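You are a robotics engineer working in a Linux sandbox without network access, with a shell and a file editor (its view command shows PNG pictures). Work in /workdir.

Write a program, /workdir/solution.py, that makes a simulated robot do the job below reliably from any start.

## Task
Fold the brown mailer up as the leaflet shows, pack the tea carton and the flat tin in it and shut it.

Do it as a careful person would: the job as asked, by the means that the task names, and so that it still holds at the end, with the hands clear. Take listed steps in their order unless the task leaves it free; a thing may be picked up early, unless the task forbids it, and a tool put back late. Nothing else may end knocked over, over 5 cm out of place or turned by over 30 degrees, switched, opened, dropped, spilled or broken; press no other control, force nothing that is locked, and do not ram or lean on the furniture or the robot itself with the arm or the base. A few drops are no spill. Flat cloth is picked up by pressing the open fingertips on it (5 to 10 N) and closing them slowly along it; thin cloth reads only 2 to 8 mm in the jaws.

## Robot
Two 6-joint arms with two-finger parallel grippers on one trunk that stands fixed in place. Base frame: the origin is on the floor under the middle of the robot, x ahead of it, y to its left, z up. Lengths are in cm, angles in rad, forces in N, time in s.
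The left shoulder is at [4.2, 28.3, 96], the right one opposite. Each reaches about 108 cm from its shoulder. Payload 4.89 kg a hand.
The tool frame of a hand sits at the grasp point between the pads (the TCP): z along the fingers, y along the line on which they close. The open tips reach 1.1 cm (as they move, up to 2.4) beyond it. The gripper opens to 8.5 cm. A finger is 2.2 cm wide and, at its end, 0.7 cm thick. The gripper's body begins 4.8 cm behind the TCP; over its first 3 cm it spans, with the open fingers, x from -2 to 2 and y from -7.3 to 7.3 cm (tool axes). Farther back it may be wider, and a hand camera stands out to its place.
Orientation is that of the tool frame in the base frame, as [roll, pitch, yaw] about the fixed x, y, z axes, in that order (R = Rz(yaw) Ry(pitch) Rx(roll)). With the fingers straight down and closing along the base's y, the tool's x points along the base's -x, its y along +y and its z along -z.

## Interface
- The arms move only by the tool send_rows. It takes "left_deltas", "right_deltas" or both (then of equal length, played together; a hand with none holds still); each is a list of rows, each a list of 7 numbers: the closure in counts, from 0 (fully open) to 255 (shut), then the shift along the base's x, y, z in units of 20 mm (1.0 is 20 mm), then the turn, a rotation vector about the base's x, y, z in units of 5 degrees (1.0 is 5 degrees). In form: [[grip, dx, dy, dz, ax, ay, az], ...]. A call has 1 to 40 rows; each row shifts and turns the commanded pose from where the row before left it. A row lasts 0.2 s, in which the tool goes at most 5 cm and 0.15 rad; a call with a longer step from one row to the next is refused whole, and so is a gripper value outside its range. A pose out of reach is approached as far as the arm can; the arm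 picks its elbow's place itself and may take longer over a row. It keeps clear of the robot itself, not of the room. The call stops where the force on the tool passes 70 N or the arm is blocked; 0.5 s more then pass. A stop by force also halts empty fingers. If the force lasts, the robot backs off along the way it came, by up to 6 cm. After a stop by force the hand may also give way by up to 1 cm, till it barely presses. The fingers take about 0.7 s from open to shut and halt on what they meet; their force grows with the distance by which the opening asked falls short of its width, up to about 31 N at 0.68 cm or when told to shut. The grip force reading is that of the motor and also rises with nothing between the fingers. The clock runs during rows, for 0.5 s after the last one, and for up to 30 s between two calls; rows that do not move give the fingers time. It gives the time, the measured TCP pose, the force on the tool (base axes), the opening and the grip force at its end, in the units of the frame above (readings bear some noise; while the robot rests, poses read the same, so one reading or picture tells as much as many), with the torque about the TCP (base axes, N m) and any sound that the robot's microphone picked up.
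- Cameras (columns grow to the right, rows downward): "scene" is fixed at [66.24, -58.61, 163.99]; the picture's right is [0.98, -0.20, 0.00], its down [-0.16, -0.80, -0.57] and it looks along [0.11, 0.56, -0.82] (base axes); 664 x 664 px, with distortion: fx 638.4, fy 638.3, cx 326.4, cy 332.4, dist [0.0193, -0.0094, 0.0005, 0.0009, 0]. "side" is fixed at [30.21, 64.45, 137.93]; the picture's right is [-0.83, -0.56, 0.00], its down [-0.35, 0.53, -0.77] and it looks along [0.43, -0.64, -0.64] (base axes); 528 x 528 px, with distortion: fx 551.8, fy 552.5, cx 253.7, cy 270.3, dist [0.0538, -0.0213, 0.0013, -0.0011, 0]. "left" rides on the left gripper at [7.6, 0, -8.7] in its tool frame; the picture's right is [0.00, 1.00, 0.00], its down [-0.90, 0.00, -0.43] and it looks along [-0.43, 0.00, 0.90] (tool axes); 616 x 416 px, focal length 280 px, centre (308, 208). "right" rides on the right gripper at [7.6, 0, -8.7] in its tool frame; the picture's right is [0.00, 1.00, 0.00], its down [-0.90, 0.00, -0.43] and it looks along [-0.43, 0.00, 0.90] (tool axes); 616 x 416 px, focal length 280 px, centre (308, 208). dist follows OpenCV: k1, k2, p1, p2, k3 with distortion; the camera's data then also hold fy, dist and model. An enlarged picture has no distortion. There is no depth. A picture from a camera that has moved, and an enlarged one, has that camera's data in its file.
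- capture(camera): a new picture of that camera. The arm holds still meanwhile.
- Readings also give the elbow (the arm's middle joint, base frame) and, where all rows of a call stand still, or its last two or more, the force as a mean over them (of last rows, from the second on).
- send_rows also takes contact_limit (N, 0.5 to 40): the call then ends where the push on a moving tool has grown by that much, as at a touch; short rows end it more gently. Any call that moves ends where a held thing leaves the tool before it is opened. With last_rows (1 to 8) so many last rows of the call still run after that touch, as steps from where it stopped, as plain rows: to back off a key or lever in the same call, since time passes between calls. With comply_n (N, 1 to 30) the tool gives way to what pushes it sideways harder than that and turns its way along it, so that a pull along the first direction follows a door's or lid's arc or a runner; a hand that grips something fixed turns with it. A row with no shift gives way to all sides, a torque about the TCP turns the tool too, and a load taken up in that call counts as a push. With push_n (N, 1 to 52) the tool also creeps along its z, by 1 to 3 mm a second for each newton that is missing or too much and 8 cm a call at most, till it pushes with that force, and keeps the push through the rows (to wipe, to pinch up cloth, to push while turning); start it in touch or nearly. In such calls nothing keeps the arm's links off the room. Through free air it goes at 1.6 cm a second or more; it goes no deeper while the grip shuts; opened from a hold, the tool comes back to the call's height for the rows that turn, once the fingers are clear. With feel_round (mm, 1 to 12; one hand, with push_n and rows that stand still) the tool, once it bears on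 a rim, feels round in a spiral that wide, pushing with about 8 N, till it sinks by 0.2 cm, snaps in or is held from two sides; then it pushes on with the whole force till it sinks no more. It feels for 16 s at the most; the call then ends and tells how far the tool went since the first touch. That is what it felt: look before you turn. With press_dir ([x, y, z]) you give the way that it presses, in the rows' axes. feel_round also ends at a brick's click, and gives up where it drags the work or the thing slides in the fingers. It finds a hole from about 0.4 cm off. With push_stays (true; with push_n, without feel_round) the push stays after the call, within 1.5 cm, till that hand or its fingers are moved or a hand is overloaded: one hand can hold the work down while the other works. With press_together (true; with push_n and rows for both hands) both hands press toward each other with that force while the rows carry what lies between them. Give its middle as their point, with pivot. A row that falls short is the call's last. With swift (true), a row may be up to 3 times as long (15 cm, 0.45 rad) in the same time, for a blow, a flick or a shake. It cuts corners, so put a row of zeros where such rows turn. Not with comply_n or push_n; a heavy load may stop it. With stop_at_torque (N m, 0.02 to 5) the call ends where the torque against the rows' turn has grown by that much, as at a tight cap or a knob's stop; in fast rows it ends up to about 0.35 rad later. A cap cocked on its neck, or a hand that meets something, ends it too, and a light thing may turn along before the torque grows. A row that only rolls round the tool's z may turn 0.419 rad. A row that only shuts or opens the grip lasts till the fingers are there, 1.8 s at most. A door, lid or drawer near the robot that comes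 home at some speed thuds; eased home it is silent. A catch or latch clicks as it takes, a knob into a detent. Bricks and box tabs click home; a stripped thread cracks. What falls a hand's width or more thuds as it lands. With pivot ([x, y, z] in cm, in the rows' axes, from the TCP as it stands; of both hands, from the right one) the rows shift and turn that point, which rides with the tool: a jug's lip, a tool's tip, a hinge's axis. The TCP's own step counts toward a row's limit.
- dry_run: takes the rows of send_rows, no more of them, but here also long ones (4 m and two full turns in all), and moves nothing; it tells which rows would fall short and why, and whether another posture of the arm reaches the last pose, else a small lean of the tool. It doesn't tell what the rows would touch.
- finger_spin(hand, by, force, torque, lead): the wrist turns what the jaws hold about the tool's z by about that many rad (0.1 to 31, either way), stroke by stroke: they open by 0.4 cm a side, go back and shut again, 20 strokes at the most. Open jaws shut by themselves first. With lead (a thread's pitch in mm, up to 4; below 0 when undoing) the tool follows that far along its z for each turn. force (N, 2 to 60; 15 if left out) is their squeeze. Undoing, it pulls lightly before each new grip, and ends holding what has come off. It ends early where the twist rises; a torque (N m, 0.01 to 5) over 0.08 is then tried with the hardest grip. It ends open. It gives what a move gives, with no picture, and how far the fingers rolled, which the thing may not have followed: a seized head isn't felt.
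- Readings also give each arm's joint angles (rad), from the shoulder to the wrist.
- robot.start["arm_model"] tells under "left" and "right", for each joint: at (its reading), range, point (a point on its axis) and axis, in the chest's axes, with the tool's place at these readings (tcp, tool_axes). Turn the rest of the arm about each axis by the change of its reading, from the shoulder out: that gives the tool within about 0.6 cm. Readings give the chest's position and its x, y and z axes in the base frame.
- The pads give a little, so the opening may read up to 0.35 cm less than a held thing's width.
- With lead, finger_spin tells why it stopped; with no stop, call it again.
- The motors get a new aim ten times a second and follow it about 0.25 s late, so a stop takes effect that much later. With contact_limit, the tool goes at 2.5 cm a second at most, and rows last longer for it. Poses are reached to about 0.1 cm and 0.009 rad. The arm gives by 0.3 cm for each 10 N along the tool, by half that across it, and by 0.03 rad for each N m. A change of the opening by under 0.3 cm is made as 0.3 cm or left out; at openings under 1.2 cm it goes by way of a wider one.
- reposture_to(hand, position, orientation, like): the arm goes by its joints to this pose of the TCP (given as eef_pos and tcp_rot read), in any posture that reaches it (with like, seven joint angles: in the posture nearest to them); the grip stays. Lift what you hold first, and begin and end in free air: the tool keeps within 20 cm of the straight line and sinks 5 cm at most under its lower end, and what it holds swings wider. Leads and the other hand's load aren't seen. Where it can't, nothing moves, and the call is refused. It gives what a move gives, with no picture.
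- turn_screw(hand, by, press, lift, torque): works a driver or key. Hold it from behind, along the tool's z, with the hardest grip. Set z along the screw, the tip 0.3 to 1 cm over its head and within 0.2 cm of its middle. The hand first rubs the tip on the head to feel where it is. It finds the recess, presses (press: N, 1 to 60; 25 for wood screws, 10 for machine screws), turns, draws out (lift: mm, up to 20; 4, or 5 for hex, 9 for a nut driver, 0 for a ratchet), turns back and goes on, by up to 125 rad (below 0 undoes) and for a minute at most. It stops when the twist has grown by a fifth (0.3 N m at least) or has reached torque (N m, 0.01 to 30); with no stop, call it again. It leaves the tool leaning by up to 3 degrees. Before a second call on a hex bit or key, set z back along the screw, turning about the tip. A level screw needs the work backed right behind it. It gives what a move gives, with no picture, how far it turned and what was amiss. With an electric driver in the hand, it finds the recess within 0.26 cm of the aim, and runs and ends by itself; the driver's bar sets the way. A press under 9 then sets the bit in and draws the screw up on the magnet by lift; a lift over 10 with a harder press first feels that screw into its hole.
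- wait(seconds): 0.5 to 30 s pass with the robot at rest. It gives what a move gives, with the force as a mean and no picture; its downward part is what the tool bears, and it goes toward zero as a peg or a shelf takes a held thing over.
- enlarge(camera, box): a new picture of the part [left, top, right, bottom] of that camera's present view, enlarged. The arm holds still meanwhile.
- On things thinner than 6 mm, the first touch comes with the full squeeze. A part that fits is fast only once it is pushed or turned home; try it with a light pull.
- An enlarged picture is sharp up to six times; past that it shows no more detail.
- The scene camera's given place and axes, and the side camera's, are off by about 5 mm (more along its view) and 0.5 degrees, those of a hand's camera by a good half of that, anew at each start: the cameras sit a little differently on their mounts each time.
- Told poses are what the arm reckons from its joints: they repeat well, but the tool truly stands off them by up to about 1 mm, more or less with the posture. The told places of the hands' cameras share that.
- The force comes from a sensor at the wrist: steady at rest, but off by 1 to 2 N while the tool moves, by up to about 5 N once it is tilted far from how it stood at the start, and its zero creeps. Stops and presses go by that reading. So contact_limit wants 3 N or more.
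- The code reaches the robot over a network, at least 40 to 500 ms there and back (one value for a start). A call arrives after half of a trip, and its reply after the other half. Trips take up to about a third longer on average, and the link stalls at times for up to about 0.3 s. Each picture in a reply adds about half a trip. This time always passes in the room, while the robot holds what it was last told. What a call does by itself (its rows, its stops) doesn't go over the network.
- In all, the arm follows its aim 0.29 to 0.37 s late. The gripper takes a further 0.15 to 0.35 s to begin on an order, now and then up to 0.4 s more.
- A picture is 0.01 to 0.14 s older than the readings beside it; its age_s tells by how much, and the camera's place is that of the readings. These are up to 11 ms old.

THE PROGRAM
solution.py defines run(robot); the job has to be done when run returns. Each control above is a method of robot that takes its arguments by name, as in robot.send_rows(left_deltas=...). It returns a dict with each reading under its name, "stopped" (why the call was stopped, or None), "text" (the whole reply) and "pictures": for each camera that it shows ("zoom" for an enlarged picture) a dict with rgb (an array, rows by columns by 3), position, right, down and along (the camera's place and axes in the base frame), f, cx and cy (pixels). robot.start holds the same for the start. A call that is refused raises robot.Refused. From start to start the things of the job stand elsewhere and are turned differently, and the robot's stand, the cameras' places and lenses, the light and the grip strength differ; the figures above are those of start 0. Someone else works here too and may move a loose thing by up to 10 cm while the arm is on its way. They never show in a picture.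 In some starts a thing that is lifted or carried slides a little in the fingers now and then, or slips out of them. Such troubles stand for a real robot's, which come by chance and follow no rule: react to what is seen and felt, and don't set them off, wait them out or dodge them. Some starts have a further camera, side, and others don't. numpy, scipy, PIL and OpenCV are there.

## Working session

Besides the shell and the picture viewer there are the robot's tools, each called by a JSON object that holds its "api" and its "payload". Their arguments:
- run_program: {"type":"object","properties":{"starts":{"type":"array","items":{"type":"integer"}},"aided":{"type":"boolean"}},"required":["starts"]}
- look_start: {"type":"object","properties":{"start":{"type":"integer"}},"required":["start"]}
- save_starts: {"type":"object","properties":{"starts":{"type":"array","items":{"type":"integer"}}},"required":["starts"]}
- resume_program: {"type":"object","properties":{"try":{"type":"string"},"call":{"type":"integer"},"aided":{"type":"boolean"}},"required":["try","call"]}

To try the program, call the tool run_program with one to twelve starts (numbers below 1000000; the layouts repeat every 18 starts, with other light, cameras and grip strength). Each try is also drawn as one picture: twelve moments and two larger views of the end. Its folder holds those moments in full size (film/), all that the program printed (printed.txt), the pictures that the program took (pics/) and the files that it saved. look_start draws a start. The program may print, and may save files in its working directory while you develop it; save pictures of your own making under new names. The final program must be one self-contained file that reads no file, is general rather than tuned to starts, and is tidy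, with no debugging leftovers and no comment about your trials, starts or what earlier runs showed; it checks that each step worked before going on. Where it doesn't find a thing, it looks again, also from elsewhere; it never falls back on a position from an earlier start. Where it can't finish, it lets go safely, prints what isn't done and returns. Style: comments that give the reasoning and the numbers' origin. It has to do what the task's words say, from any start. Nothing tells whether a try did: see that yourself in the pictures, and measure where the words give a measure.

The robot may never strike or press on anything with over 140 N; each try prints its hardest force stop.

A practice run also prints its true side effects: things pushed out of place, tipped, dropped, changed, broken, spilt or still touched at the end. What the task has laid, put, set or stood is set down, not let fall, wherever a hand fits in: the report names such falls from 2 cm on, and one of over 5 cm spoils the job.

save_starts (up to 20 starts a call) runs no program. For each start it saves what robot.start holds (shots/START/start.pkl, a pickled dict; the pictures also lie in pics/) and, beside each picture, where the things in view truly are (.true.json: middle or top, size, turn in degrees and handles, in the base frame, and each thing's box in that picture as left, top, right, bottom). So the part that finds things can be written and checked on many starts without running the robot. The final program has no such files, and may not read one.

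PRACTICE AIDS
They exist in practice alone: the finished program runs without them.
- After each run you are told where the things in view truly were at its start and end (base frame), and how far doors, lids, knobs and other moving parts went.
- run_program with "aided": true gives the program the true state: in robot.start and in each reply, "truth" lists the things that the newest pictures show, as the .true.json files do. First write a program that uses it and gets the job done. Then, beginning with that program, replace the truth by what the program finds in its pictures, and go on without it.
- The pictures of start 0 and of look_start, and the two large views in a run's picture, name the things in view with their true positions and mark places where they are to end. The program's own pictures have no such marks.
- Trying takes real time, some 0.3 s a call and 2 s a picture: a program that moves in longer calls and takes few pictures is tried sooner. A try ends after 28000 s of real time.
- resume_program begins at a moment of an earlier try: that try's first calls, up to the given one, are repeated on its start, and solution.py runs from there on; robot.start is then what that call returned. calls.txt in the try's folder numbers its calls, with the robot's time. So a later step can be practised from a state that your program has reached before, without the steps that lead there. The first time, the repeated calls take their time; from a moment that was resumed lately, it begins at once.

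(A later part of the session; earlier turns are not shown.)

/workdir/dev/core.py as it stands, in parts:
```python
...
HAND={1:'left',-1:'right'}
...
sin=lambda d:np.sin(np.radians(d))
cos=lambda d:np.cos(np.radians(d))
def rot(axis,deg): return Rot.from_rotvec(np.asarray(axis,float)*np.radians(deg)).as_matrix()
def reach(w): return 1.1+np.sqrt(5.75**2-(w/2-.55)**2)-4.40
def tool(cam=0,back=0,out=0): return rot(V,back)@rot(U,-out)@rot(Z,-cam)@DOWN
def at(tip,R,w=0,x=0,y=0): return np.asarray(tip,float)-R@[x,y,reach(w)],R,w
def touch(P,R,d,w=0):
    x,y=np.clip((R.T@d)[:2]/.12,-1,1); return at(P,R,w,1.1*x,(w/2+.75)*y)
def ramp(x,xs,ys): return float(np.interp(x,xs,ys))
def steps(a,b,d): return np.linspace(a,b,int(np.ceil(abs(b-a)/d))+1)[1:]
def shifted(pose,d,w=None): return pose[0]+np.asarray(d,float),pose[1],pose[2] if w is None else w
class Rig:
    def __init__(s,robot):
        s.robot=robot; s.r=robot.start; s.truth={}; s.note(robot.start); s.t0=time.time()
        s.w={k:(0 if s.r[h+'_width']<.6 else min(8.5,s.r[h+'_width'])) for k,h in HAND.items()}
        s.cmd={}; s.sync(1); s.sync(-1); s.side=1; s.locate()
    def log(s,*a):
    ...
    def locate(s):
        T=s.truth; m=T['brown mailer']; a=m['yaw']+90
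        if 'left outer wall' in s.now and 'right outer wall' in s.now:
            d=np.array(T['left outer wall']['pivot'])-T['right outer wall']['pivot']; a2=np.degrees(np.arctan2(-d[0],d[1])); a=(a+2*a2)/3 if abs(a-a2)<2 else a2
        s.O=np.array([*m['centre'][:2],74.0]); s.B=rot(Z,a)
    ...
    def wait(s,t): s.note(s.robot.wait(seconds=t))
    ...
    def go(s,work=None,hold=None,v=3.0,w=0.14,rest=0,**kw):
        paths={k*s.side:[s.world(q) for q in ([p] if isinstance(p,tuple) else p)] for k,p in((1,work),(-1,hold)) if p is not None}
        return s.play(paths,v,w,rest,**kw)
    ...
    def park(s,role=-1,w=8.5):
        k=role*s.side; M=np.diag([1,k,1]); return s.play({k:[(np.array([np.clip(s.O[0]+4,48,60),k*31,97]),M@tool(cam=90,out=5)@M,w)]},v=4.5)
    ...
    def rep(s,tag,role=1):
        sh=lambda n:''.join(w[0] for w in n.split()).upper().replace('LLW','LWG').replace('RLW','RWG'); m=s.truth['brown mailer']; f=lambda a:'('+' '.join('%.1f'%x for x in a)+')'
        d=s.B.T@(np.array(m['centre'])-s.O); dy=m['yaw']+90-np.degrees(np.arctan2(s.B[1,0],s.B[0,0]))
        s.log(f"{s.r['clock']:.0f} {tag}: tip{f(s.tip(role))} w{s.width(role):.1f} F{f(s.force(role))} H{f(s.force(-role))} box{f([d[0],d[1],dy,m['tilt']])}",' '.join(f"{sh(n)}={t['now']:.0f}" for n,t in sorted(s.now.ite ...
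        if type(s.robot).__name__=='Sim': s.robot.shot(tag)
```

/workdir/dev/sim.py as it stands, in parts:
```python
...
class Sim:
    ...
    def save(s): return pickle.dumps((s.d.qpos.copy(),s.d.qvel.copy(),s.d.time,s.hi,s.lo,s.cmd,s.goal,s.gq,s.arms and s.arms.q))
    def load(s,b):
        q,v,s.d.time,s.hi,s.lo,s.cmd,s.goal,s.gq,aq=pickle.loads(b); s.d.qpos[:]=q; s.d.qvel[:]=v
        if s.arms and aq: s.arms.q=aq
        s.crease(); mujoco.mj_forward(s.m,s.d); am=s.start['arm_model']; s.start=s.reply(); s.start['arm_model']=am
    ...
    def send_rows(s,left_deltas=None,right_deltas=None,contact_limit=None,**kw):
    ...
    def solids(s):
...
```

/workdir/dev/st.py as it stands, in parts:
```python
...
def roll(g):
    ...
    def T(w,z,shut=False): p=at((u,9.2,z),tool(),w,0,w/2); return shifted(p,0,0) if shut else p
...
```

{"api": "resume_program", "payload": {"try": "016_start12", "call": 92, "aided": true}}

```text
start 12: the program ran to its end; ended at 320 s after 33 calls; force stops 0; side effects: none; picture: runs/018_start12/film.png
truly, at the start (base frame, cm): brown mailer middle [34.8, 2.5, 74.1], turned -75.0 degrees; tea carton middle [39.2, 34.6, 75.0], turned -67.0 degrees; brown mailer inside top [35.2, 2.6, 74.3], turned -75.0 degrees; flat tin middle [36.4, -29.6, 74.9], turned -66.0 degrees; brown mailer right back ear middle [45.9, -6.2, 74.1], turned to 0.0 degrees (shut 90.0, open 0.0); brown mailer right inner wall middle [39.7, -16.1, 74.1], turned to 0.0 degrees (shut 90.0, open 0.0); brown mailer right lid wing middle [54.1, -3.1, 74.1], turned to 0.0 degrees (shut 90.0, open 0.0); brown mailer right wall top middle [38.8, -12.7, 74.1], turned to 0.0 degrees (shut 90.0, open 0.0); brown mailer left lid wing middle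 [48.9, 16.8, 74.1], turned to 0.0 degrees (shut 90.0, open 0.0); brown mailer right outer wall middle [37.9, -9.4, 74.1], turned to -0.0 degrees (shut 90.0, open 0.0); mailer leaflet middle [75.4, 1.7, 87.3], turned -81.0 degrees; brown mailer tuck flap middle [59.4, 9.0, 74.1], turned to -0.0 degrees (shut 90.0, open 0.0); brown mailer lid middle [51.5, 6.9, 74.1], turned to -0.0 degrees (shut 90.0, open 0.0); brown mailer back wall middle [43.2, 4.7, 74.1], turned to -0.0 degrees (shut 90.0, open 0.0); brown mailer right front ear middle [29.4, -10.5, 74.1], turned to -0.0 degrees (shut 90.0, open 0.0); brown mailer left back ear middle [40.2, 15.5, 74.1], turned to 0.0 degrees (shut 90.0, open 0.0)
truly, at the end (base frame, cm): brown mailer middle [45.1, 2.6, 74.1], turned -98.0 degrees; tea carton middle [39.2, 34.6, 75.0], turned -67.0 degrees; brown mailer inside top [45.5, 2.6, 74.3], turned -98.0 degrees; flat tin middle [36.4, -29.6, 74.9], turned -66.0 degrees; brown mailer right wall top middle [43.9, -6.0, 80.5], turned to 80.4 degrees (shut 90.0, open 0.0); brown mailer right lid wing middle [49.4, -8.4, 85.9], turned to 0.1 degrees (shut 90.0, open 0.0); brown mailer lid middle [50.8, 1.8, 85.8], turned to 0.1 degrees (shut 90.0, open 0.0); brown mailer front wall middle [39.6, 3.4, 77.3], turned to 88.9 degrees (shut 90.0, open 0.0); brown mailer right inner wall middle [43.9, -5.7, 77.5], turned to 98.9 degrees (shut 90.0, open 0.0); brown mailer right outer wall middle [43.8, -6.4, 77.3], turned to 89.6 degrees (shut 90.0, open 0.0); brown mailer right front ear middle [40.8, -5.6, 77.2], turned to 89.5 degrees (shut 90.0, open 0.0); brown mailer right back ear middle [47.0, -6.5, 77.2], turned to 89.5 degrees (shut 90.0, open 0.0); brown mailer back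 wall middle [50.7, 1.8, 77.3], turned to 88.8 degrees (shut 90.0, open 0.0); brown mailer left front ear middle [43.3, 12.0, 77.2], turned to 85.1 degrees (shut 90.0, open 0.0); brown mailer left back ear middle [49.5, 11.1, 77.2], turned to 84.2 degrees (shut 90.0, open 0.0); brown mailer left lid wing middle [52.3, 12.0, 85.9], turned to 0.1 degrees (shut 90.0, open 0.0)
truly, parts that move: brown mailer right back ear turns from 90 (shut) to 0 (open) degrees: 0 at the start, 0 to 90 on the way, 89.5 at the end; brown mailer right inner wall turns from 90 (shut) to 0 (open) degrees: 0 at the start, 0 to 109 on the way, 98.9 at the end; brown mailer right lid wing turns from 90 (shut) to 0 (open) degrees: 0 at the start, 0 to 0.1 on the way, 0.1 at the end; brown mailer right wall top turns from 90 (shut) to 0 (open) degrees: 0 at the start, 0 to 99.5 on the way, 80.4 at the end; brown mailer left lid wing turns from 90 (shut) to 0 (open) degrees: 0 at the start, 0 to 0.1 on the way, 0.1 at the end; brown mailer right outer wall turns from 90 (shut) to 0 (open) degrees: -0 at the start, -0 to 90.4 on the way, 89.6 at the end; brown mailer tuck flap turns from 90 (shut) to 0 (open) degrees: -0 at the start, -0 to 0.8 on the way, 0.8 at the end; brown mailer lid turns from 90 (shut) to 0 (open) degrees: -0 at the start, -0 to 1.3 on the way, 0.1 at the end
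```

```bash
cd /workdir; sed -E 's/ H\([^)]*\)//; s/ (R|L)(BE|FE)=(8[0-9]|90)//g; s/box\([^)]*\)//' runs/018_start12/log.txt | tail -42 | cut -c1-230; ls runs/018_start12/pics
```

```text
   RAW ['clock: 281.5'] ['stopped', 'text', 'clock', 'truth', 'pictures']
282 110: tip(-0.4 6.9 4.9) w4.6 F(-0.3 0.6 2.8)  BW=90 FW=89 RIW=20 ROW=90 RWT=88
   RAW ['clock: 283.9', 'stopped in row 5 (right hand): the held thing left the tool; the commanded pose is now the measured one'] ['stopped', 'text', 'clock', 'stopped in row 5 (right hand)', 'truth', 'pictures']
STOP stopped in row 5 (right hand): the held thing left the tool; the commanded pose is now the measured one
   RAW ['clock: 285.1'] ['stopped', 'text', 'clock', 'truth', 'pictures']
285 135: tip(-0.5 7.2 3.6) w3.9 F(-0.1 0.6 4.0)  BW=90 FW=89 RIW=32 ROW=90 RWT=99
   RAW ['clock: 287.5', 'stopped in row 5 (right hand): the held thing left the tool; the commanded pose is now the measured one'] ['stopped', 'text', 'clock', 'stopped in row 5 (right hand)', 'truth', 'pictures']
STOP stopped in row 5 (right hand): the held thing left the tool; the commanded pose is now the measured one
   RAW ['clock: 288.6'] ['stopped', 'text', 'clock', 'truth', 'pictures']
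289 160: tip(-0.5 7.8 1.7) w2.7 F(-0.6 1.5 3.6)  BW=90 FW=89 RIW=59 ROW=90 RWT=99
   RAW ['clock: 290.0'] ['stopped', 'text', 'clock', 'truth', 'pictures']
290 w 2.3: tip(-0.5 8.0 1.7) w2.6 F(-0.4 -0.5 1.4)  BW=90 FW=89 RIW=61 ROW=90 RWT=99
   RAW ['clock: 291.4'] ['stopped', 'text', 'clock', 'truth', 'pictures']
291 w 2.0: tip(-0.5 8.2 1.8) w2.4 F(-0.3 -0.8 1.5)  BW=90 FW=89 RIW=66 ROW=89 RWT=96
   RAW ['clock: 293.4'] ['stopped', 'text', 'clock', 'truth', 'pictures']
293 w 1.6: tip(-0.5 8.3 1.9) w2.1 F(0.0 1.1 0.9)  BW=90 FW=89 RIW=82 ROW=89 RWT=85
   RAW ['clock: 295.7'] ['stopped', 'text', 'clock', 'truth', 'pictures']
296 w 1.3: tip(-0.5 8.5 1.9) w1.8 F(0.4 -1.4 0.7)  BW=90 FW=89 RIW=93 ROW=89 RWT=77
   RAW ['clock: 297.5'] ['stopped', 'text', 'clock', 'truth', 'pictures']
298 shut: tip(-0.6 8.7 1.9) w0.9 F(-0.4 -1.1 0.3)  BW=90 FW=89 RIW=109 ROW=90 RWT=71
   RAW ['clock: 298.8'] ['stopped', 'text', 'clock', 'truth', 'pictures']
299 pushed: tip(-0.6 8.7 1.8) w0.9 F(-2.8 1.5 13.7)  BW=90 FW=89 RIW=108 ROW=90 RWT=72
   RAW ['clock: 299.9'] ['stopped', 'text', 'clock', 'truth', 'pictures']
   RAW ['clock: 302.5'] ['stopped', 'text', 'clock', 'truth', 'pictures']
302 opened: tip(-0.6 8.7 1.9) w3.0 F(-0.3 0.1 1.2)  BW=90 FW=89 RIW=101 ROW=90 RWT=78
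   RAW ['clock: 304.1'] ['stopped', 'text', 'clock', 'truth', 'pictures']
304 free: tip(-0.6 8.7 10.1) w3.0 F(0.2 -0.3 0.8)  BW=90 FW=89 RIW=101 ROW=90 RWT=78
   RAW ['clock: 305.9'] ['stopped', 'text', 'clock', 'truth', 'pictures']
   RAW ['clock: 308.0'] ['stopped', 'text', 'clock', 'truth', 'pictures']
   RAW ['clock: 310.4'] ['stopped', 'text', 'clock', 'truth', 'pictures']
   RAW ['clock: 311.9'] ['stopped', 'text', 'clock', 'truth', 'pictures']
   RAW ['clock: 313.5', 'heard: click, click'] ['stopped', 'text', 'clock', 'heard', 'truth', 'pictures']
TEXT ['heard: click, click']
314 seat 6.5: tip(-0.1 8.6 6.6) w0.0 F(-0.5 1.0 2.9)  BW=89 FW=89 RIW=99 ROW=90 RWT=80
   RAW ['clock: 315.0'] ['stopped', 'text', 'clock', 'truth', 'pictures']
315 seat 6.2: tip(-0.0 8.6 6.6) w0.0 F(-1.7 1.4 10.8)  BW=89 FW=89 RIW=99 ROW=90 RWT=80
   RAW ['clock: 316.6'] ['stopped', 'text', 'clock', 'truth', 'pictures']
317 seat 5.9: tip(-0.1 8.6 6.5) w0.0 F(-2.1 0.7 16.2)  BW=89 FW=89 RIW=99 ROW=90 RWT=80
   RAW ['clock: 318.1'] ['stopped', 'text', 'clock', 'truth', 'pictures']
318 seat 5.6: tip(-0.1 8.6 6.5) w0.0 F(-3.3 0.7 23.5)  BW=89 FW=89 RIW=99 ROW=90 RWT=80
   RAW ['clock: 319.4'] ['stopped', 'text', 'clock', 'truth', 'pictures']
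319 off: tip(-0.0 8.7 10.0) w0.0 F(0.2 0.4 0.5)  BW=89 FW=89 RIW=99 ROW=90 RWT=80
150_left.json
150_left.png
151_zoom.json
151_zoom.png
159_left.json
159_left.png
160_zoom.json
160_zoom.png
```

```bash
cd /workdir/runs/018_start12/pics; python -c "
from PIL import Image
a=[Image.open(f) for f in ('150_left.png','151_zoom.png','159_left.png','160_zoom.png')]
W=Image.new('RGB',(1232,900))
for i,x in enumerate(a): W.paste(x,((i%2)*616,(i//2)*450))
W.save('/workdir/dev/out/v.png')"
```

```text
(no output)
```

View /workdir/dev/out/v.png

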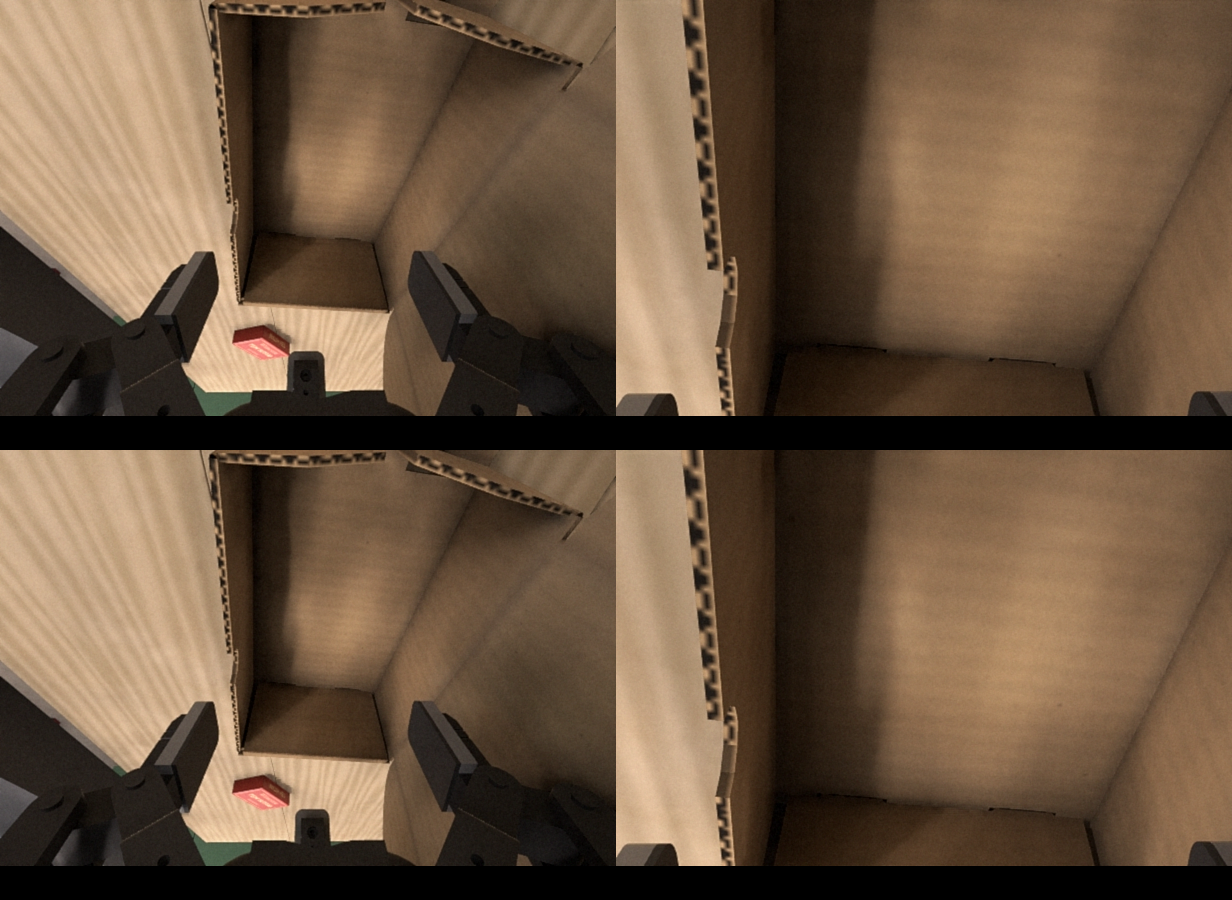

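```bash
cd /workdir/dev; cat > prof.py <<'E'
from sim import *
s=Sim(16,arms=False)
for w in(0,1,5.0,5.4,6.2,8.5):
    g=int(round(255*(1-w/8.5))); s.send_rows(left_deltas=[[g,0,0,0,0,0,0]]*5)
    b=s.d.body('left'); R=b.xmat.reshape(3,3); p=b.xpos*100; E=[]
    for gi,(F,col,tab) in enumerate(s.solids()):
        if abs(col[2]-.6)<.01 and abs(col[0]-.3)<.01 or np.allclose(col,.8):
            for P in F:
                Q=(P-p)@R
                if np.abs(Q).max()<30:
                    for a,c in zip(Q,np.roll(Q,1,0)): E.append(a+(c-a)*np.linspace(0,1,40)[:,None])
    E=np.vstack(E); top=E[:,2].max(); h=top-E[:,2]
    print('w',w,'reach %.2f'%top,' '.join('%g:%.1f'%(k,E[(abs(h-k)<.15)][:,1].max()) for k in(0.1,1,2,3,3.5,4,4.5,5,5.5,6,7,8,9,10,11,12,14)))
E
python prof.py; cat arms.py kin.py; cat ../shots/0/pics/000_scene.true.json | python -c "
import json,sys
for t in json.load(sys.stdin)['things']:
    if 'mailer ' not in t['name'] or 'inside' in t['name']: print(t)"
```

```text
w 0 reach 2.42 0.1:0.7 1:1.2 2:1.7 3:2.2 3.5:2.5 4:2.7 4.5:3.0 5:3.4 5.5:3.7 6:4.2 7:4.9 8:5.8 9:6.1 10:5.2 11:4.2 12:4.1 14:3.9
w 1 reach 2.45 0.1:1.2 1:1.7 2:2.2 3:2.7 3.5:3.0 4:3.2 4.5:3.5 5:3.8 5.5:4.1 6:4.5 7:5.1 8:5.8 9:6.3 10:5.6 11:4.2 12:4.1 14:3.9
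w 5.0 reach 2.12 0.1:3.2 1:3.8 2:4.3 3:4.7 3.5:5.0 4:5.2 4.5:5.5 5:5.7 5.5:5.8 6:5.9 7:6.2 8:6.4 9:6.6 10:6.7 11:4.2 12:4.1 14:3.9
w 5.4 reach 2.04 0.1:3.4 1:4.0 2:4.5 3:5.0 3.5:5.2 4:5.4 4.5:5.7 5:5.9 5.5:6.0 6:6.1 7:6.2 8:6.5 9:6.6 10:6.7 11:4.2 12:4.1 14:3.9
w 6.2 reach 1.86 0.1:3.9 1:4.4 2:4.9 3:5.4 3.5:5.6 4:5.8 4.5:6.1 5:6.3 5.5:6.3 6:6.4 7:6.5 8:6.6 9:6.7 10:6.8 11:4.1 12:4.1 14:3.9
w 8.5 reach 1.12 0.1:5.0 1:5.6 2:6.0 3:6.5 3.5:6.8 4:6.9 4.5:7.2 5:7.4 5.5:7.4 6:7.3 7:7.2 8:7.1 9:6.9 10:6.8 11:4.1 12:4.0 14:3.8
"""UR5e kinematics from arm_model, with rough capsules."""
import numpy as np
from scipy.spatial.transform import Rotation as Rot
H=('left','right'); J=[0,1,3,4,5,6]
def rodr(a,t):
    K=np.array([[0,-a[2],a[1]],[a[2],0,-a[0]],[-a[1],a[0],0]]); return np.eye(3)+np.sin(t)*K+(1-np.cos(t))*K@K
def segdist(A,B):
    t=np.linspace(0,1,9)[:,None]; P=A[0]+t*(A[1]-A[0]); d=B[1]-B[0]; k=np.clip((P-B[0])@d/(d@d+1e-9),0,1)[:,None]
    return np.linalg.norm(P-B[0]-k*d,axis=1).min()-A[2]-B[2]
class Arms:
    def __init__(s,st):
        s.M={}; s.q={}; s.least={}
        for h in H:
            m=st['arm_model'][h]; ax=np.array(m['axis'])[J]; ax/=np.linalg.norm(ax,axis=1)[:,None]
            s.M[h]=dict(at=np.array(m['at'])[J],rng=np.array(m['range'])[J],pt=np.array(m['point'])[J]+[0,0,96],ax=ax,tcp=np.array(m['tcp'])+[0,0,96],R=Rot.from_matrix(np.array(m['tool_axes']).T).as_matrix()); s.q[h]=s.M[h]['at'].copy()
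    def q7(s,h): return np.insert(s.q[h],2,0).round(3)
    def fk(s,h,q):
        m=s.M[h]; R=np.eye(3); t=np.zeros(3); P=[];A=[]
        for i in range(6):
            p=R@m['pt'][i]+t; a=R@m['ax'][i]; P.append(p); A.append(a); Q=rodr(a,q[i]-m['at'][i]); R=Q@R; t=Q@(t-p)+p
        return R@m['tcp']+t,R@m['R'],np.array(P),np.array(A)
    def ik(s,h,p,R,q):
        for i in range(30):
            c,Rc,P,A=s.fk(h,q); e=np.r_[(p-c)/30,Rot.from_matrix(R@Rc.T).as_rotvec()]
            if np.abs(e).max()<3e-4: return q,True
            Jm=np.r_[np.cross(A,c-P).T/30,A.T]; d=np.linalg.solve(Jm.T@Jm+1e-4*np.eye(6),Jm.T@e); q=q+d*min(1,.4/np.abs(d).max())
        return q,False
    def caps(s,h,q,w=8.5):
        c,R,P,A=s.fk(h,q); n=P[1]-P[0]; n/=np.linalg.norm(n); T=lambda *x:c+R@np.array(x); d=P[5]-P[4]; d/=np.linalg.norm(d)
        k=P[4]-P[3]; k/=np.linalg.norm(k); y=5.8+w*.1
        return dict(upper=(P[1],P[2]+n*13.1,6),elbow=(P[2]-n*2,P[2]+n*15,6),fore=(P[2],P[3],4.5),w1=(P[3]-k*2,P[4],4.2),w2=(P[4]-d*2.5,P[5],4.2),w3=(P[5]-R[:,2]*2.5,T(0,0,-11.5),4.0),
            link=(T(0,-y+1.2,-6.5),T(0,y-1.2,-6.5),2.0),fa=(T(0,w/2+.5,1),T(0,y-1.2,-6),1.3),fb=(T(0,-w/2-.5,1),T(0,-y+1.2,-6),1.3),cam=(T(-3.5,0,-10.2),T(8,0,-10.2),2.2))
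    def step(s,poses,w):
        out=[]; C={}
        for h in H:
            q,ok=s.ik(h,*poses[h],s.q[h]); r=s.M[h]['rng']
            if not ok: out.append((h+' reach',q.round(2)))
            for i in np.where((q<r[:,0]+.03)|(q>r[:,1]-.03))[0]: out.append((f'{h} limit {i}',q.round(2)))
            if abs(np.sin(q[4]))<.25: out.append((h+' singular',q.round(2)))
            s.q[h]=q; C[h]=c=s.caps(h,q,w[h])
            for k in('w1','w2','w3','cam','fore'):
                if min(c[k][0][2],c[k][1][2])-c[k][2]<74.5: out.append((f'{h} {k} table',))
            for a in('upper','fore','elbow'):
                for b in('w3','cam','link'):
                    if segdist(c[b],c[a])<1: out.append((f'{h} self {a} {b}',))
        for a,A in C['left'].items():
            for b,B in C['right'].items():
                if np.linalg.norm(A[0]+A[1]-B[0]-B[1])<90:
                    d=min(segdist(A,B),segdist(B,A)) if np.linalg.norm(A[0]+A[1]-B[0]-B[1])<60 else segdist(A,B)
                    if d<1.5: out.append((f'near {a} {b}',round(d,1)))
        return out
"""replays recorded box-frame paths (out/NAME.path) through the arms of all layouts"""
import sys,pickle,numpy as np
from sim import layout,H
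from arms import Arms,Rot
def frame(n):
    L=layout(n); return L,np.array([*L['xy'],74.]),Rot.from_euler('z',L['yaw'],degrees=True).as_matrix()
def choose(L): return 1 if L['yaw']<0 else -1
if __name__=='__main__':
    rec=[x for f in sys.argv[1].split(',') for x in pickle.load(open(f'out/{f}.path','rb'))]
    first=sys.argv[1][0]=='a'
    if first: rec=rec[:[t for t,p in rec].index('placed')]
    for n in range(18) if first else [(44,-7,1),(44,-7,-1),(44,3,1),(56,-7,1),(56,-7,-1),(64,-3,1),(64,-3,-1)]:
        if first: L,O,B=frame(n); s0=choose(L)
        else: L=layout(11); L.update(xy=n[:2],yaw=0); O=np.array([*n[:2],74.]); B=np.eye(3); s0=n[2]
        pass; M=np.diag([1,s0,1]); A=Arms(L['start']); seen={}; least=(9,''); j6=0
        cur={h:(np.array(L['start'][h+'_eef_pos']),Rot.from_euler('xyz',L['start'][h+'_tcp_rot']).as_matrix()) for h in H}; W={h:8.5 for h in H}
        for tag,P in rec:
            new=dict(cur)
            for k,(p,R,w) in P.items(): h='left' if k*s0>0 else 'right'; new[h]=(O+B@M@p,B@M@R@M); W[h]=w
            d={h:(new[h][0]-cur[h][0],Rot.from_matrix(new[h][1]@cur[h][1].T).as_rotvec()) for h in H}
            m=int(max(1,*(np.linalg.norm(a)/4+np.linalg.norm(b)/.3 for a,b in d.values())))
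            for t in np.arange(1,m+1)/m:
                ps={h:(cur[h][0]+t*d[h][0],Rot.from_rotvec(t*d[h][1]).as_matrix()@cur[h][1]) for h in H}; q0=dict(A.q)
                for w in A.step(ps,W):
                    k=w[0].replace('left','L').replace('right','R'); 
                    if 'limit 2' not in k: seen.setdefault(tag,{}); seen[tag][k]=min(seen[tag].get(k,9),w[1]) if 'near' in k else ''
                    if 'reach' in k: h=w[0].split()[0]; A.q[h]=q0[h]
                for h in H:
                    if A.q[h][2]<least[0]: least=(round(A.q[h][2],2),tag)
                    j6=max(j6,abs(A.q[h][5]))
                    T=lambda *x:ps[h][0]+ps[h][1]@np.array(x)
                    lim=min(T(0,0,-26)[0]-18.5,T(0,0,0)[0]-(18 if T(0,0,0)[2]<86 else 10))
                    if lim<0: seen.setdefault(tag,{})['pedestal']=round(min(seen.get(tag,{}).get('pedestal',0),lim))
            cur=new
        print(n,L['xy'],L['yaw'],'elbow',*least,'j6 %.1f'%j6,'; '.join(t+': '+', '.join(f'{k} {v}' for k,v in x.items()) for t,x in seen.items())[:400])
{'name': 'brown mailer', 'centre': [70.8, -8.4, 74.1], 'size': [18.1, 11.1, 0.3], 'yaw': -118.0, 'tilt': 0, 'foot_top_z': [74.0, 74.3], 'box': [239, 345, 341, 458]}
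{'name': 'tea carton', 'centre': [76.5, 32.1, 75.0], 'size': [10.0, 5.4, 2.0], 'yaw': 114.0, 'tilt': 0, 'foot_top_z': [74.0, 76.0], 'box': [261, 191, 313, 239]}
{'name': 'brown mailer inside', 'top': [71.2, -8.6, 74.3], 'size': [13.7, 8.4], 'yaw': -118.0}
{'name': 'flat tin', 'centre': [72.8, -36.4, 74.9], 'size': [8.0, 5.0, 1.9], 'yaw': -150.0, 'tilt': 0, 'foot_top_z': [74.0, 75.9], 'box': [307, 535, 375, 607]}
```

```bash
cd /workdir/dev; cat > st2.py <<'E'
def wall_grip(z,w): return at((-5.55,-5.3-(z-4.3)*.36,z),tool(cam=-90,out=-20),w)
def hold_wall(g):
    g.go(hold=[wall_grip(16,3),wall_grip(8,3),wall_grip(4.3,3)],v=4); g.go(hold=shifted(wall_grip(4.3,3),0,0),rest=2)
def free_wall(g):
    g.go(hold=wall_grip(4.3,3),rest=2); g.go(hold=[wall_grip(8,3),wall_grip(18,3)],v=4)
def fetch(g,name,along,depth,lean):
    """picks the thing up across its width; along: grip point from its middle toward the camera"""
    t=g.truth[name]; L,W,T=t['size']; M=np.diag([1,g.side,1]); c=M@g.B.T@(np.array(t['centre'])-g.O); e=M@g.B.T@rot(Z,t['yaw'])@U
    if e@(-.5,.87,0)<0: e=-e
    R=np.array([e,np.cross(-Z,e),-Z]).T; R=R@rot(V,-lean); P=lambda z,w:at(np.array([*(c+e*along)[:2],z]),R,w)
    g.go([P(14,W+2.4)],v=4.5); g.go([shifted(P(T-depth,W),Z*4,W+2.4),shifted(P(T-depth,W),0,W+2.4)],v=3)
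    g.go(shifted(P(T-depth,W),0,W+.4),rest=1); g.go(shifted(P(T-depth,W),0,W-.15),rest=3); g.rep('grip %.1f'%g.r[HAND[g.side]+'_finger_force'])
    g.go([shifted(P(T-depth,W),Z*2,W-.15),shifted(P(T-depth,W),Z*11,W-.15)],v=3); g.rep('lifted'); return W
def tea(g):
    g.side=1; hold_wall(g); W=fetch(g,'tea carton',3,.8,10)
    P=lambda u,z,w=W-.15:shifted(at((u,3,z),tool(cam=90),W),0,w)
    g.go([shifted(P(-2,13),(-2,12,0)),P(-2,12)],v=3); g.rep('over')
    g.go([P(-1.5,7),P(-.2,5)],v=1); g.rep('in'); g.go(P(-.1,3.1),v=.5); g.rep('low')
    g.go(P(-.1,3.1,W+.3),rest=3); g.rep('let go'); g.go([P(-.2,5,W+.3),P(-1.5,7,W+.3),P(-2.5,11,W+.3)],v=1.5); g.rep('out'); g.park(1); free_wall(g)
def tin(g):
    g.side=-1; W=fetch(g,'flat tin',0,1.3,4)
    P=lambda z,w=W-.15:shifted(at((.3,0,z),tool(back=-4),W),0,w)
    g.go([shifted(P(13),(-3,14,0)),shifted(P(12),(-1,0,0)),P(8),P(3.6)],v=3); g.rep('over'); g.go(P(2.85),v=.3); g.rep('low')
    g.go(P(2.85,W+1.2),rest=2); g.go([P(8,W+1.2),shifted(P(13,W+1.2),(-2,0,0))],v=3); g.rep('out')
def wing(g,top=178):
    H=np.array([5.53,7.95,6.46+5.3])
    def P(a):
        d=V*cos(a)-U*sin(a); m=-U*cos(a)-V*sin(a); R=rot(Z,ramp(a,[0,top],[-12,22]))@tool(out=50)
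        return touch(H+d*4.2-m*.15-U*ramp(a,[0,20,70,110],[0,.7,0,0]),R,m)
    g.go([shifted(P(0),(-6,14,8)),shifted(P(0),(2,8,3)),shifted(P(0),(2,0,0))],v=4); g.rep('wing')
    g.go([P(a) for a in steps(0,90,10)],v=1.2); g.rep('90')
    g.go([P(a) for a in steps(90,top,10)],v=1.0); g.rep('top'); g.wait(3)
    g.go([P(a) for a in steps(top,75,10)]+[shifted(P(75),(0,8,4))],v=3); g.rep('set')
def lid_frame(l,f):
    """crease between lid and flap, the flap's direction and its outer normal; lid l forward of upright, flap f"""
    return np.array([5.53,0,6.46])+10.76*(Z*cos(l)-U*sin(l)),Z*cos(l+f)-U*sin(l+f),U*cos(l+f)+Z*sin(l+f)
def tuck(g,top=74):
    def P(l,f,w=0,up=0):
        C,e,n=lid_frame(l,f); R=tool(cam=90,back=-l-f,out=30); return C+V*3+e*3.0-R[:,2]*(reach(.3)+up),R,w
    g.go([shifted(P(0,0,5,6),(0,10,0)),P(0,0,5,6),P(0,0,5)],v=4); g.go(P(0,0),rest=2); g.rep('pinch')
    g.go([P(ramp(f,[0,40],[0,-12]),f) for f in steps(0,top,6)],v=1); g.rep('top'); g.wait(2)
    g.go([P(ramp(f,[38,top],[0,-12]),f) for f in steps(top,38,6)],v=1.5); g.go(P(0,38,3),rest=2); g.go(P(0,38,3,6),v=3); g.rep('set')
def back_stop(d=0,z=0): return at((5.68+d,0,2.5+z),tool(cam=180,back=22),8.5,1.1)
def shut(g,r=3.4):
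    def P(l,f,off=0):
        C,e,n=lid_frame(l,f); R=tool(back=ramp(l+f,[100,170],[0,-18]),out=0); k=float(l+f<90)
        return at(C+e*(r+2.2*k)+n*(.15+off),R,0,2.2*k-1.1)
    free_wall(g); g.go(hold=[shifted(back_stop(4,8),(0,-22,0)),back_stop(4,2),back_stop(1)],v=4); g.go(hold=back_stop(),v=.6)
    path=lambda t:(ramp(t,[38,89,160,185],[0,14,50,74]),t-ramp(t,[38,89,160,185],[0,14,50,74]))
    g.go([shifted(P(0,38),(-2,6,4)),shifted(P(0,38),(0,0,2)),shifted(P(0,38),(0,0,.3))],v=3); g.rep('over')
    for a,b in((38,65),(65,90),(90,120),(120,145),(145,162),(162,172),(172,184)): g.go([P(*path(t)) for t in steps(a,b,5)],v=.8); g.rep(str(b))
    E=P(*path(184)); g.go([shifted(E,(-1.5,0,.3)),shifted(E,(-2,0,5.5))],v=2); g.rep('off')
    L=lambda l:at(np.array([5.53,0,6.46])+8.6*(Z*cos(l)-U*sin(l))+.15*(U*cos(l)+Z*sin(l)),tool(),0,1.1)
    g.go([L(45),L(60)],v=3); g.go([L(l) for l in steps(60,88,5)],v=.6); g.rep('88')
    for l in(90,92,94): g.go(L(l),v=.3); g.rep(str(l))
    g.go(shifted(L(90),Z*8),v=2); g.rep('end')
def change(g):
    g.side*=-1; hold_wall(g); g.side*=-1; free_wall(g); g.side*=-1
E
python - <<'E'
s=open('core.py').read()
s=s.replace("""if 'now' in t and abs(t['now'])>=1.5))""","""if 'now' in t and abs(t['now'])>=1.5 and not(s.tray and ('wall' in n or 'ear' in n) and abs(t['now']-90)<12)),*[n[:3]+f([*(s.B.T@(np.array(s.now[n]['centre'])-s.O)),(s.now[n]['yaw']+45)%90-45,s.now[n]['tilt']]) for n in('tea carton','flat tin') if s.tray==1 and n in s.now])""")
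s=s.replace("s.side=1; s.locate()","s.side=1; s.tray=0; s.locate()")
open('core.py','w').write(s)
E
F='s/ H\([^)]*\)//'
python go.py st.py,st2.py 'g.tray=1; g.side=1; g.park(); g.park(1); tea(g); tin(g)' n=16 from=d16 card=.8 con=2 view='90,10,16,(0,0,8)' to=e16 px=300 cols=6| sed -E "$F"
```

```text
279 grip 7.7: tip(-9.2 27.5 1.2) w5.4 F(-0.1 0.1 0.5) box(0.0 0.0 -0.1 0.0)  tea(-6.2 27.7 1.0 6.0 0.0) fla(-7.1 -29.1 1.0 16.0 0.0)
      {base-left_inner_wall: 1.3, base-right_inner_wall: 1.5, front_wall-rightap: 32.1, front_wall-rightbp: 32.2, left_front_ear-left_inner_wall: 0.4, right_front_ear-right_inner_wall: 0.5, left_back_ear-left_inner_wall: 1.2, right_back_ear-right_inner_wall: 1.4, tea-leftap: 10.2, tea-leftbp: 10.1}
281 lifted: tip(-9.2 27.5 12.2) w5.4 F(0.0 0.0 -0.4) box(0.0 0.0 -0.1 0.0)  tea(-6.2 27.7 12.0 6.0 0.2) fla(-7.1 -29.1 1.0 16.0 0.0)
      {base-left_inner_wall: 1.3, base-right_inner_wall: 1.5, front_wall-rightap: 32.1, front_wall-rightbp: 32.2, left_front_ear-left_inner_wall: 0.3, right_front_ear-right_inner_wall: 0.5, left_back_ear-left_inner_wall: 1.2, right_back_ear-right_inner_wall: 1.5, tea-leftap: 10.3, tea-leftbp: 10.3}
284 over: tip(-2.0 3.0 12.0) w5.4 F(0.0 0.0 -0.4) box(0.0 0.0 -0.1 0.0)  tea(-2.0 0.1 11.2 1.6 10.5) fla(-7.1 -29.1 1.0 16.0 0.0)
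      {base-left_inner_wall: 1.3, base-right_inner_wall: 1.5, front_wall-rightap: 32.2, front_wall-rightbp: 32.2, left_front_ear-left_inner_wall: 0.3, right_front_ear-right_inner_wall: 0.6, left_back_ear-left_inner_wall: 1.2, right_back_ear-right_inner_wall: 1.5, tea-leftap: 10.3, tea-leftbp: 10.3}
287 in: tip(-0.2 3.0 5.0) w5.4 F(-0.8 0.0 0.1) box(0.0 0.0 -0.2 0.1) L=-6 tea(-0.2 0.0 4.8 1.6 0.8) fla(-7.1 -29.1 1.0 16.0 0.0)
      {base-left_inner_wall: 1.3, base-right_inner_wall: 1.3, front_wall-rightap: 31.9, front_wall-rightbp: 32.5, left_front_ear-left_inner_wall: 0.6, right_front_ear-right_inner_wall: 0.6, lid-leftac: 0.8, left_back_ear-left_outer_wall: 0.3, left_back_ear-left_inner_wall: 0.9, right_back_ear-right_inner_wall: 1.0, tea-leftap: 10.3, tea-leftbp: 10.3}
288 low: tip(-0.1 3.0 3.1) w5.4 F(-0.2 0.0 -0.3) box(0.0 0.0 -0.1 0.0)  tea(-0.1 0.0 2.8 1.6 0.8) fla(-7.1 -29.1 1.0 16.0 0.0)
      {base-left_inner_wall: 1.3, base-right_inner_wall: 1.4, front_wall-rightap: 32.1, front_wall-rightbp: 32.3, left_front_ear-left_inner_wall: 1.5, right_front_ear-right_inner_wall: 1.7, tea-leftap: 10.4, tea-leftbp: 10.4}
289 let go: tip(-0.1 3.0 3.1) w5.6 F(-0.1 0.0 -0.1) box(0.0 0.0 -0.1 0.0)  tea(-0.1 0.2 1.3 1.8 0.0) fla(-7.1 -29.1 1.0 16.0 0.0)
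      {base-left_inner_wall: 1.2, base-right_inner_wall: 1.5, base-tea: 0.4, front_wall-rightap: 32.1, front_wall-rightbp: 32.3, left_front_ear-left_inner_wall: 1.5, right_front_ear-right_inner_wall: 1.8}
291 out: tip(-2.5 3.0 11.0) w5.6 F(0.0 0.0 -0.0) box(0.0 0.0 -0.1 0.0)  tea(-0.1 0.2 1.3 1.8 0.0) fla(-7.1 -29.1 1.0 16.0 0.0)
      {base-left_inner_wall: 1.2, base-right_inner_wall: 1.4, base-tea: 0.4, front_wall-rightap: 32.2, front_wall-rightbp: 32.2, left_front_ear-left_inner_wall: 1.5, right_front_ear-right_inner_wall: 1.8}
301 grip 8.1: tip(-7.1 29.1 0.6) w5.0 F(-0.0 0.0 0.5) box(0.0 0.0 -0.1 0.0)  tea(-0.1 0.2 1.3 1.8 0.0) fla(-7.2 -29.1 1.0 16.0 0.0)
      {base-left_inner_wall: 1.4, base-right_inner_wall: 1.4, base-tea: 0.4, left_front_ear-left_inner_wall: 1.6, right_front_ear-right_inner_wall: 1.8, flat-rightap: 10.4, flat-rightbp: 10.4}
303 lifted: tip(-7.1 29.1 11.6) w5.0 F(0.0 -0.0 -0.6) box(0.0 0.0 -0.1 0.0)  tea(-0.1 0.2 1.3 1.8 0.0) fla(-7.2 -29.1 11.9 16.0 0.0)
      {base-left_inner_wall: 1.4, base-right_inner_wall: 1.4, base-tea: 0.4, left_front_ear-left_inner_wall: 1.7, right_front_ear-right_inner_wall: 1.8, flat-rightap: 10.6, flat-rightbp: 10.6}
308 over: tip(0.3 0.0 3.6) w5.0 F(0.0 -0.0 -0.6) box(0.0 0.0 -0.1 0.0)  tea(-0.1 0.2 1.3 1.8 0.0) fla(0.3 0.0 3.9 1.7 0.1)
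      {base-left_inner_wall: 1.4, base-right_inner_wall: 1.4, base-tea: 0.4, left_front_ear-left_inner_wall: 1.7, right_front_ear-right_inner_wall: 1.8, flat-rightap: 10.6, flat-rightbp: 10.6}
309 low: tip(0.3 0.0 2.9) w5.0 F(0.0 0.1 2.1) box(0.0 0.0 -0.1 0.0)  tea(-0.1 0.2 1.3 1.8 0.0) fla(0.3 0.0 3.2 1.7 0.0)
      {base-left_inner_wall: 1.3, base-right_inner_wall: 1.4, base-tea: 3.1, left_front_ear-left_inner_wall: 1.7, right_front_ear-right_outer_wall: 0.3, right_front_ear-right_inner_wall: 1.8, tea-flat: 2.7, flat-rightap: 10.2, flat-rightbp: 10.3}
311 out: tip(-1.7 0.0 13.2) w6.1 F(0.0 -0.0 -0.0) box(0.0 0.0 -0.1 0.0)  tea(-0.1 0.2 1.3 1.8 0.0) fla(0.3 0.0 3.2 1.7 0.0)
      {base-left_inner_wall: 1.4, base-right_inner_wall: 1.4, base-tea: 1.0, left_front_ear-left_inner_wall: 1.7, right_front_ear-right_outer_wall: 0.3, right_front_ear-right_inner_wall: 1.8, tea-flat: 0.6}
real 25 s, sim 311 s, max force 3
```

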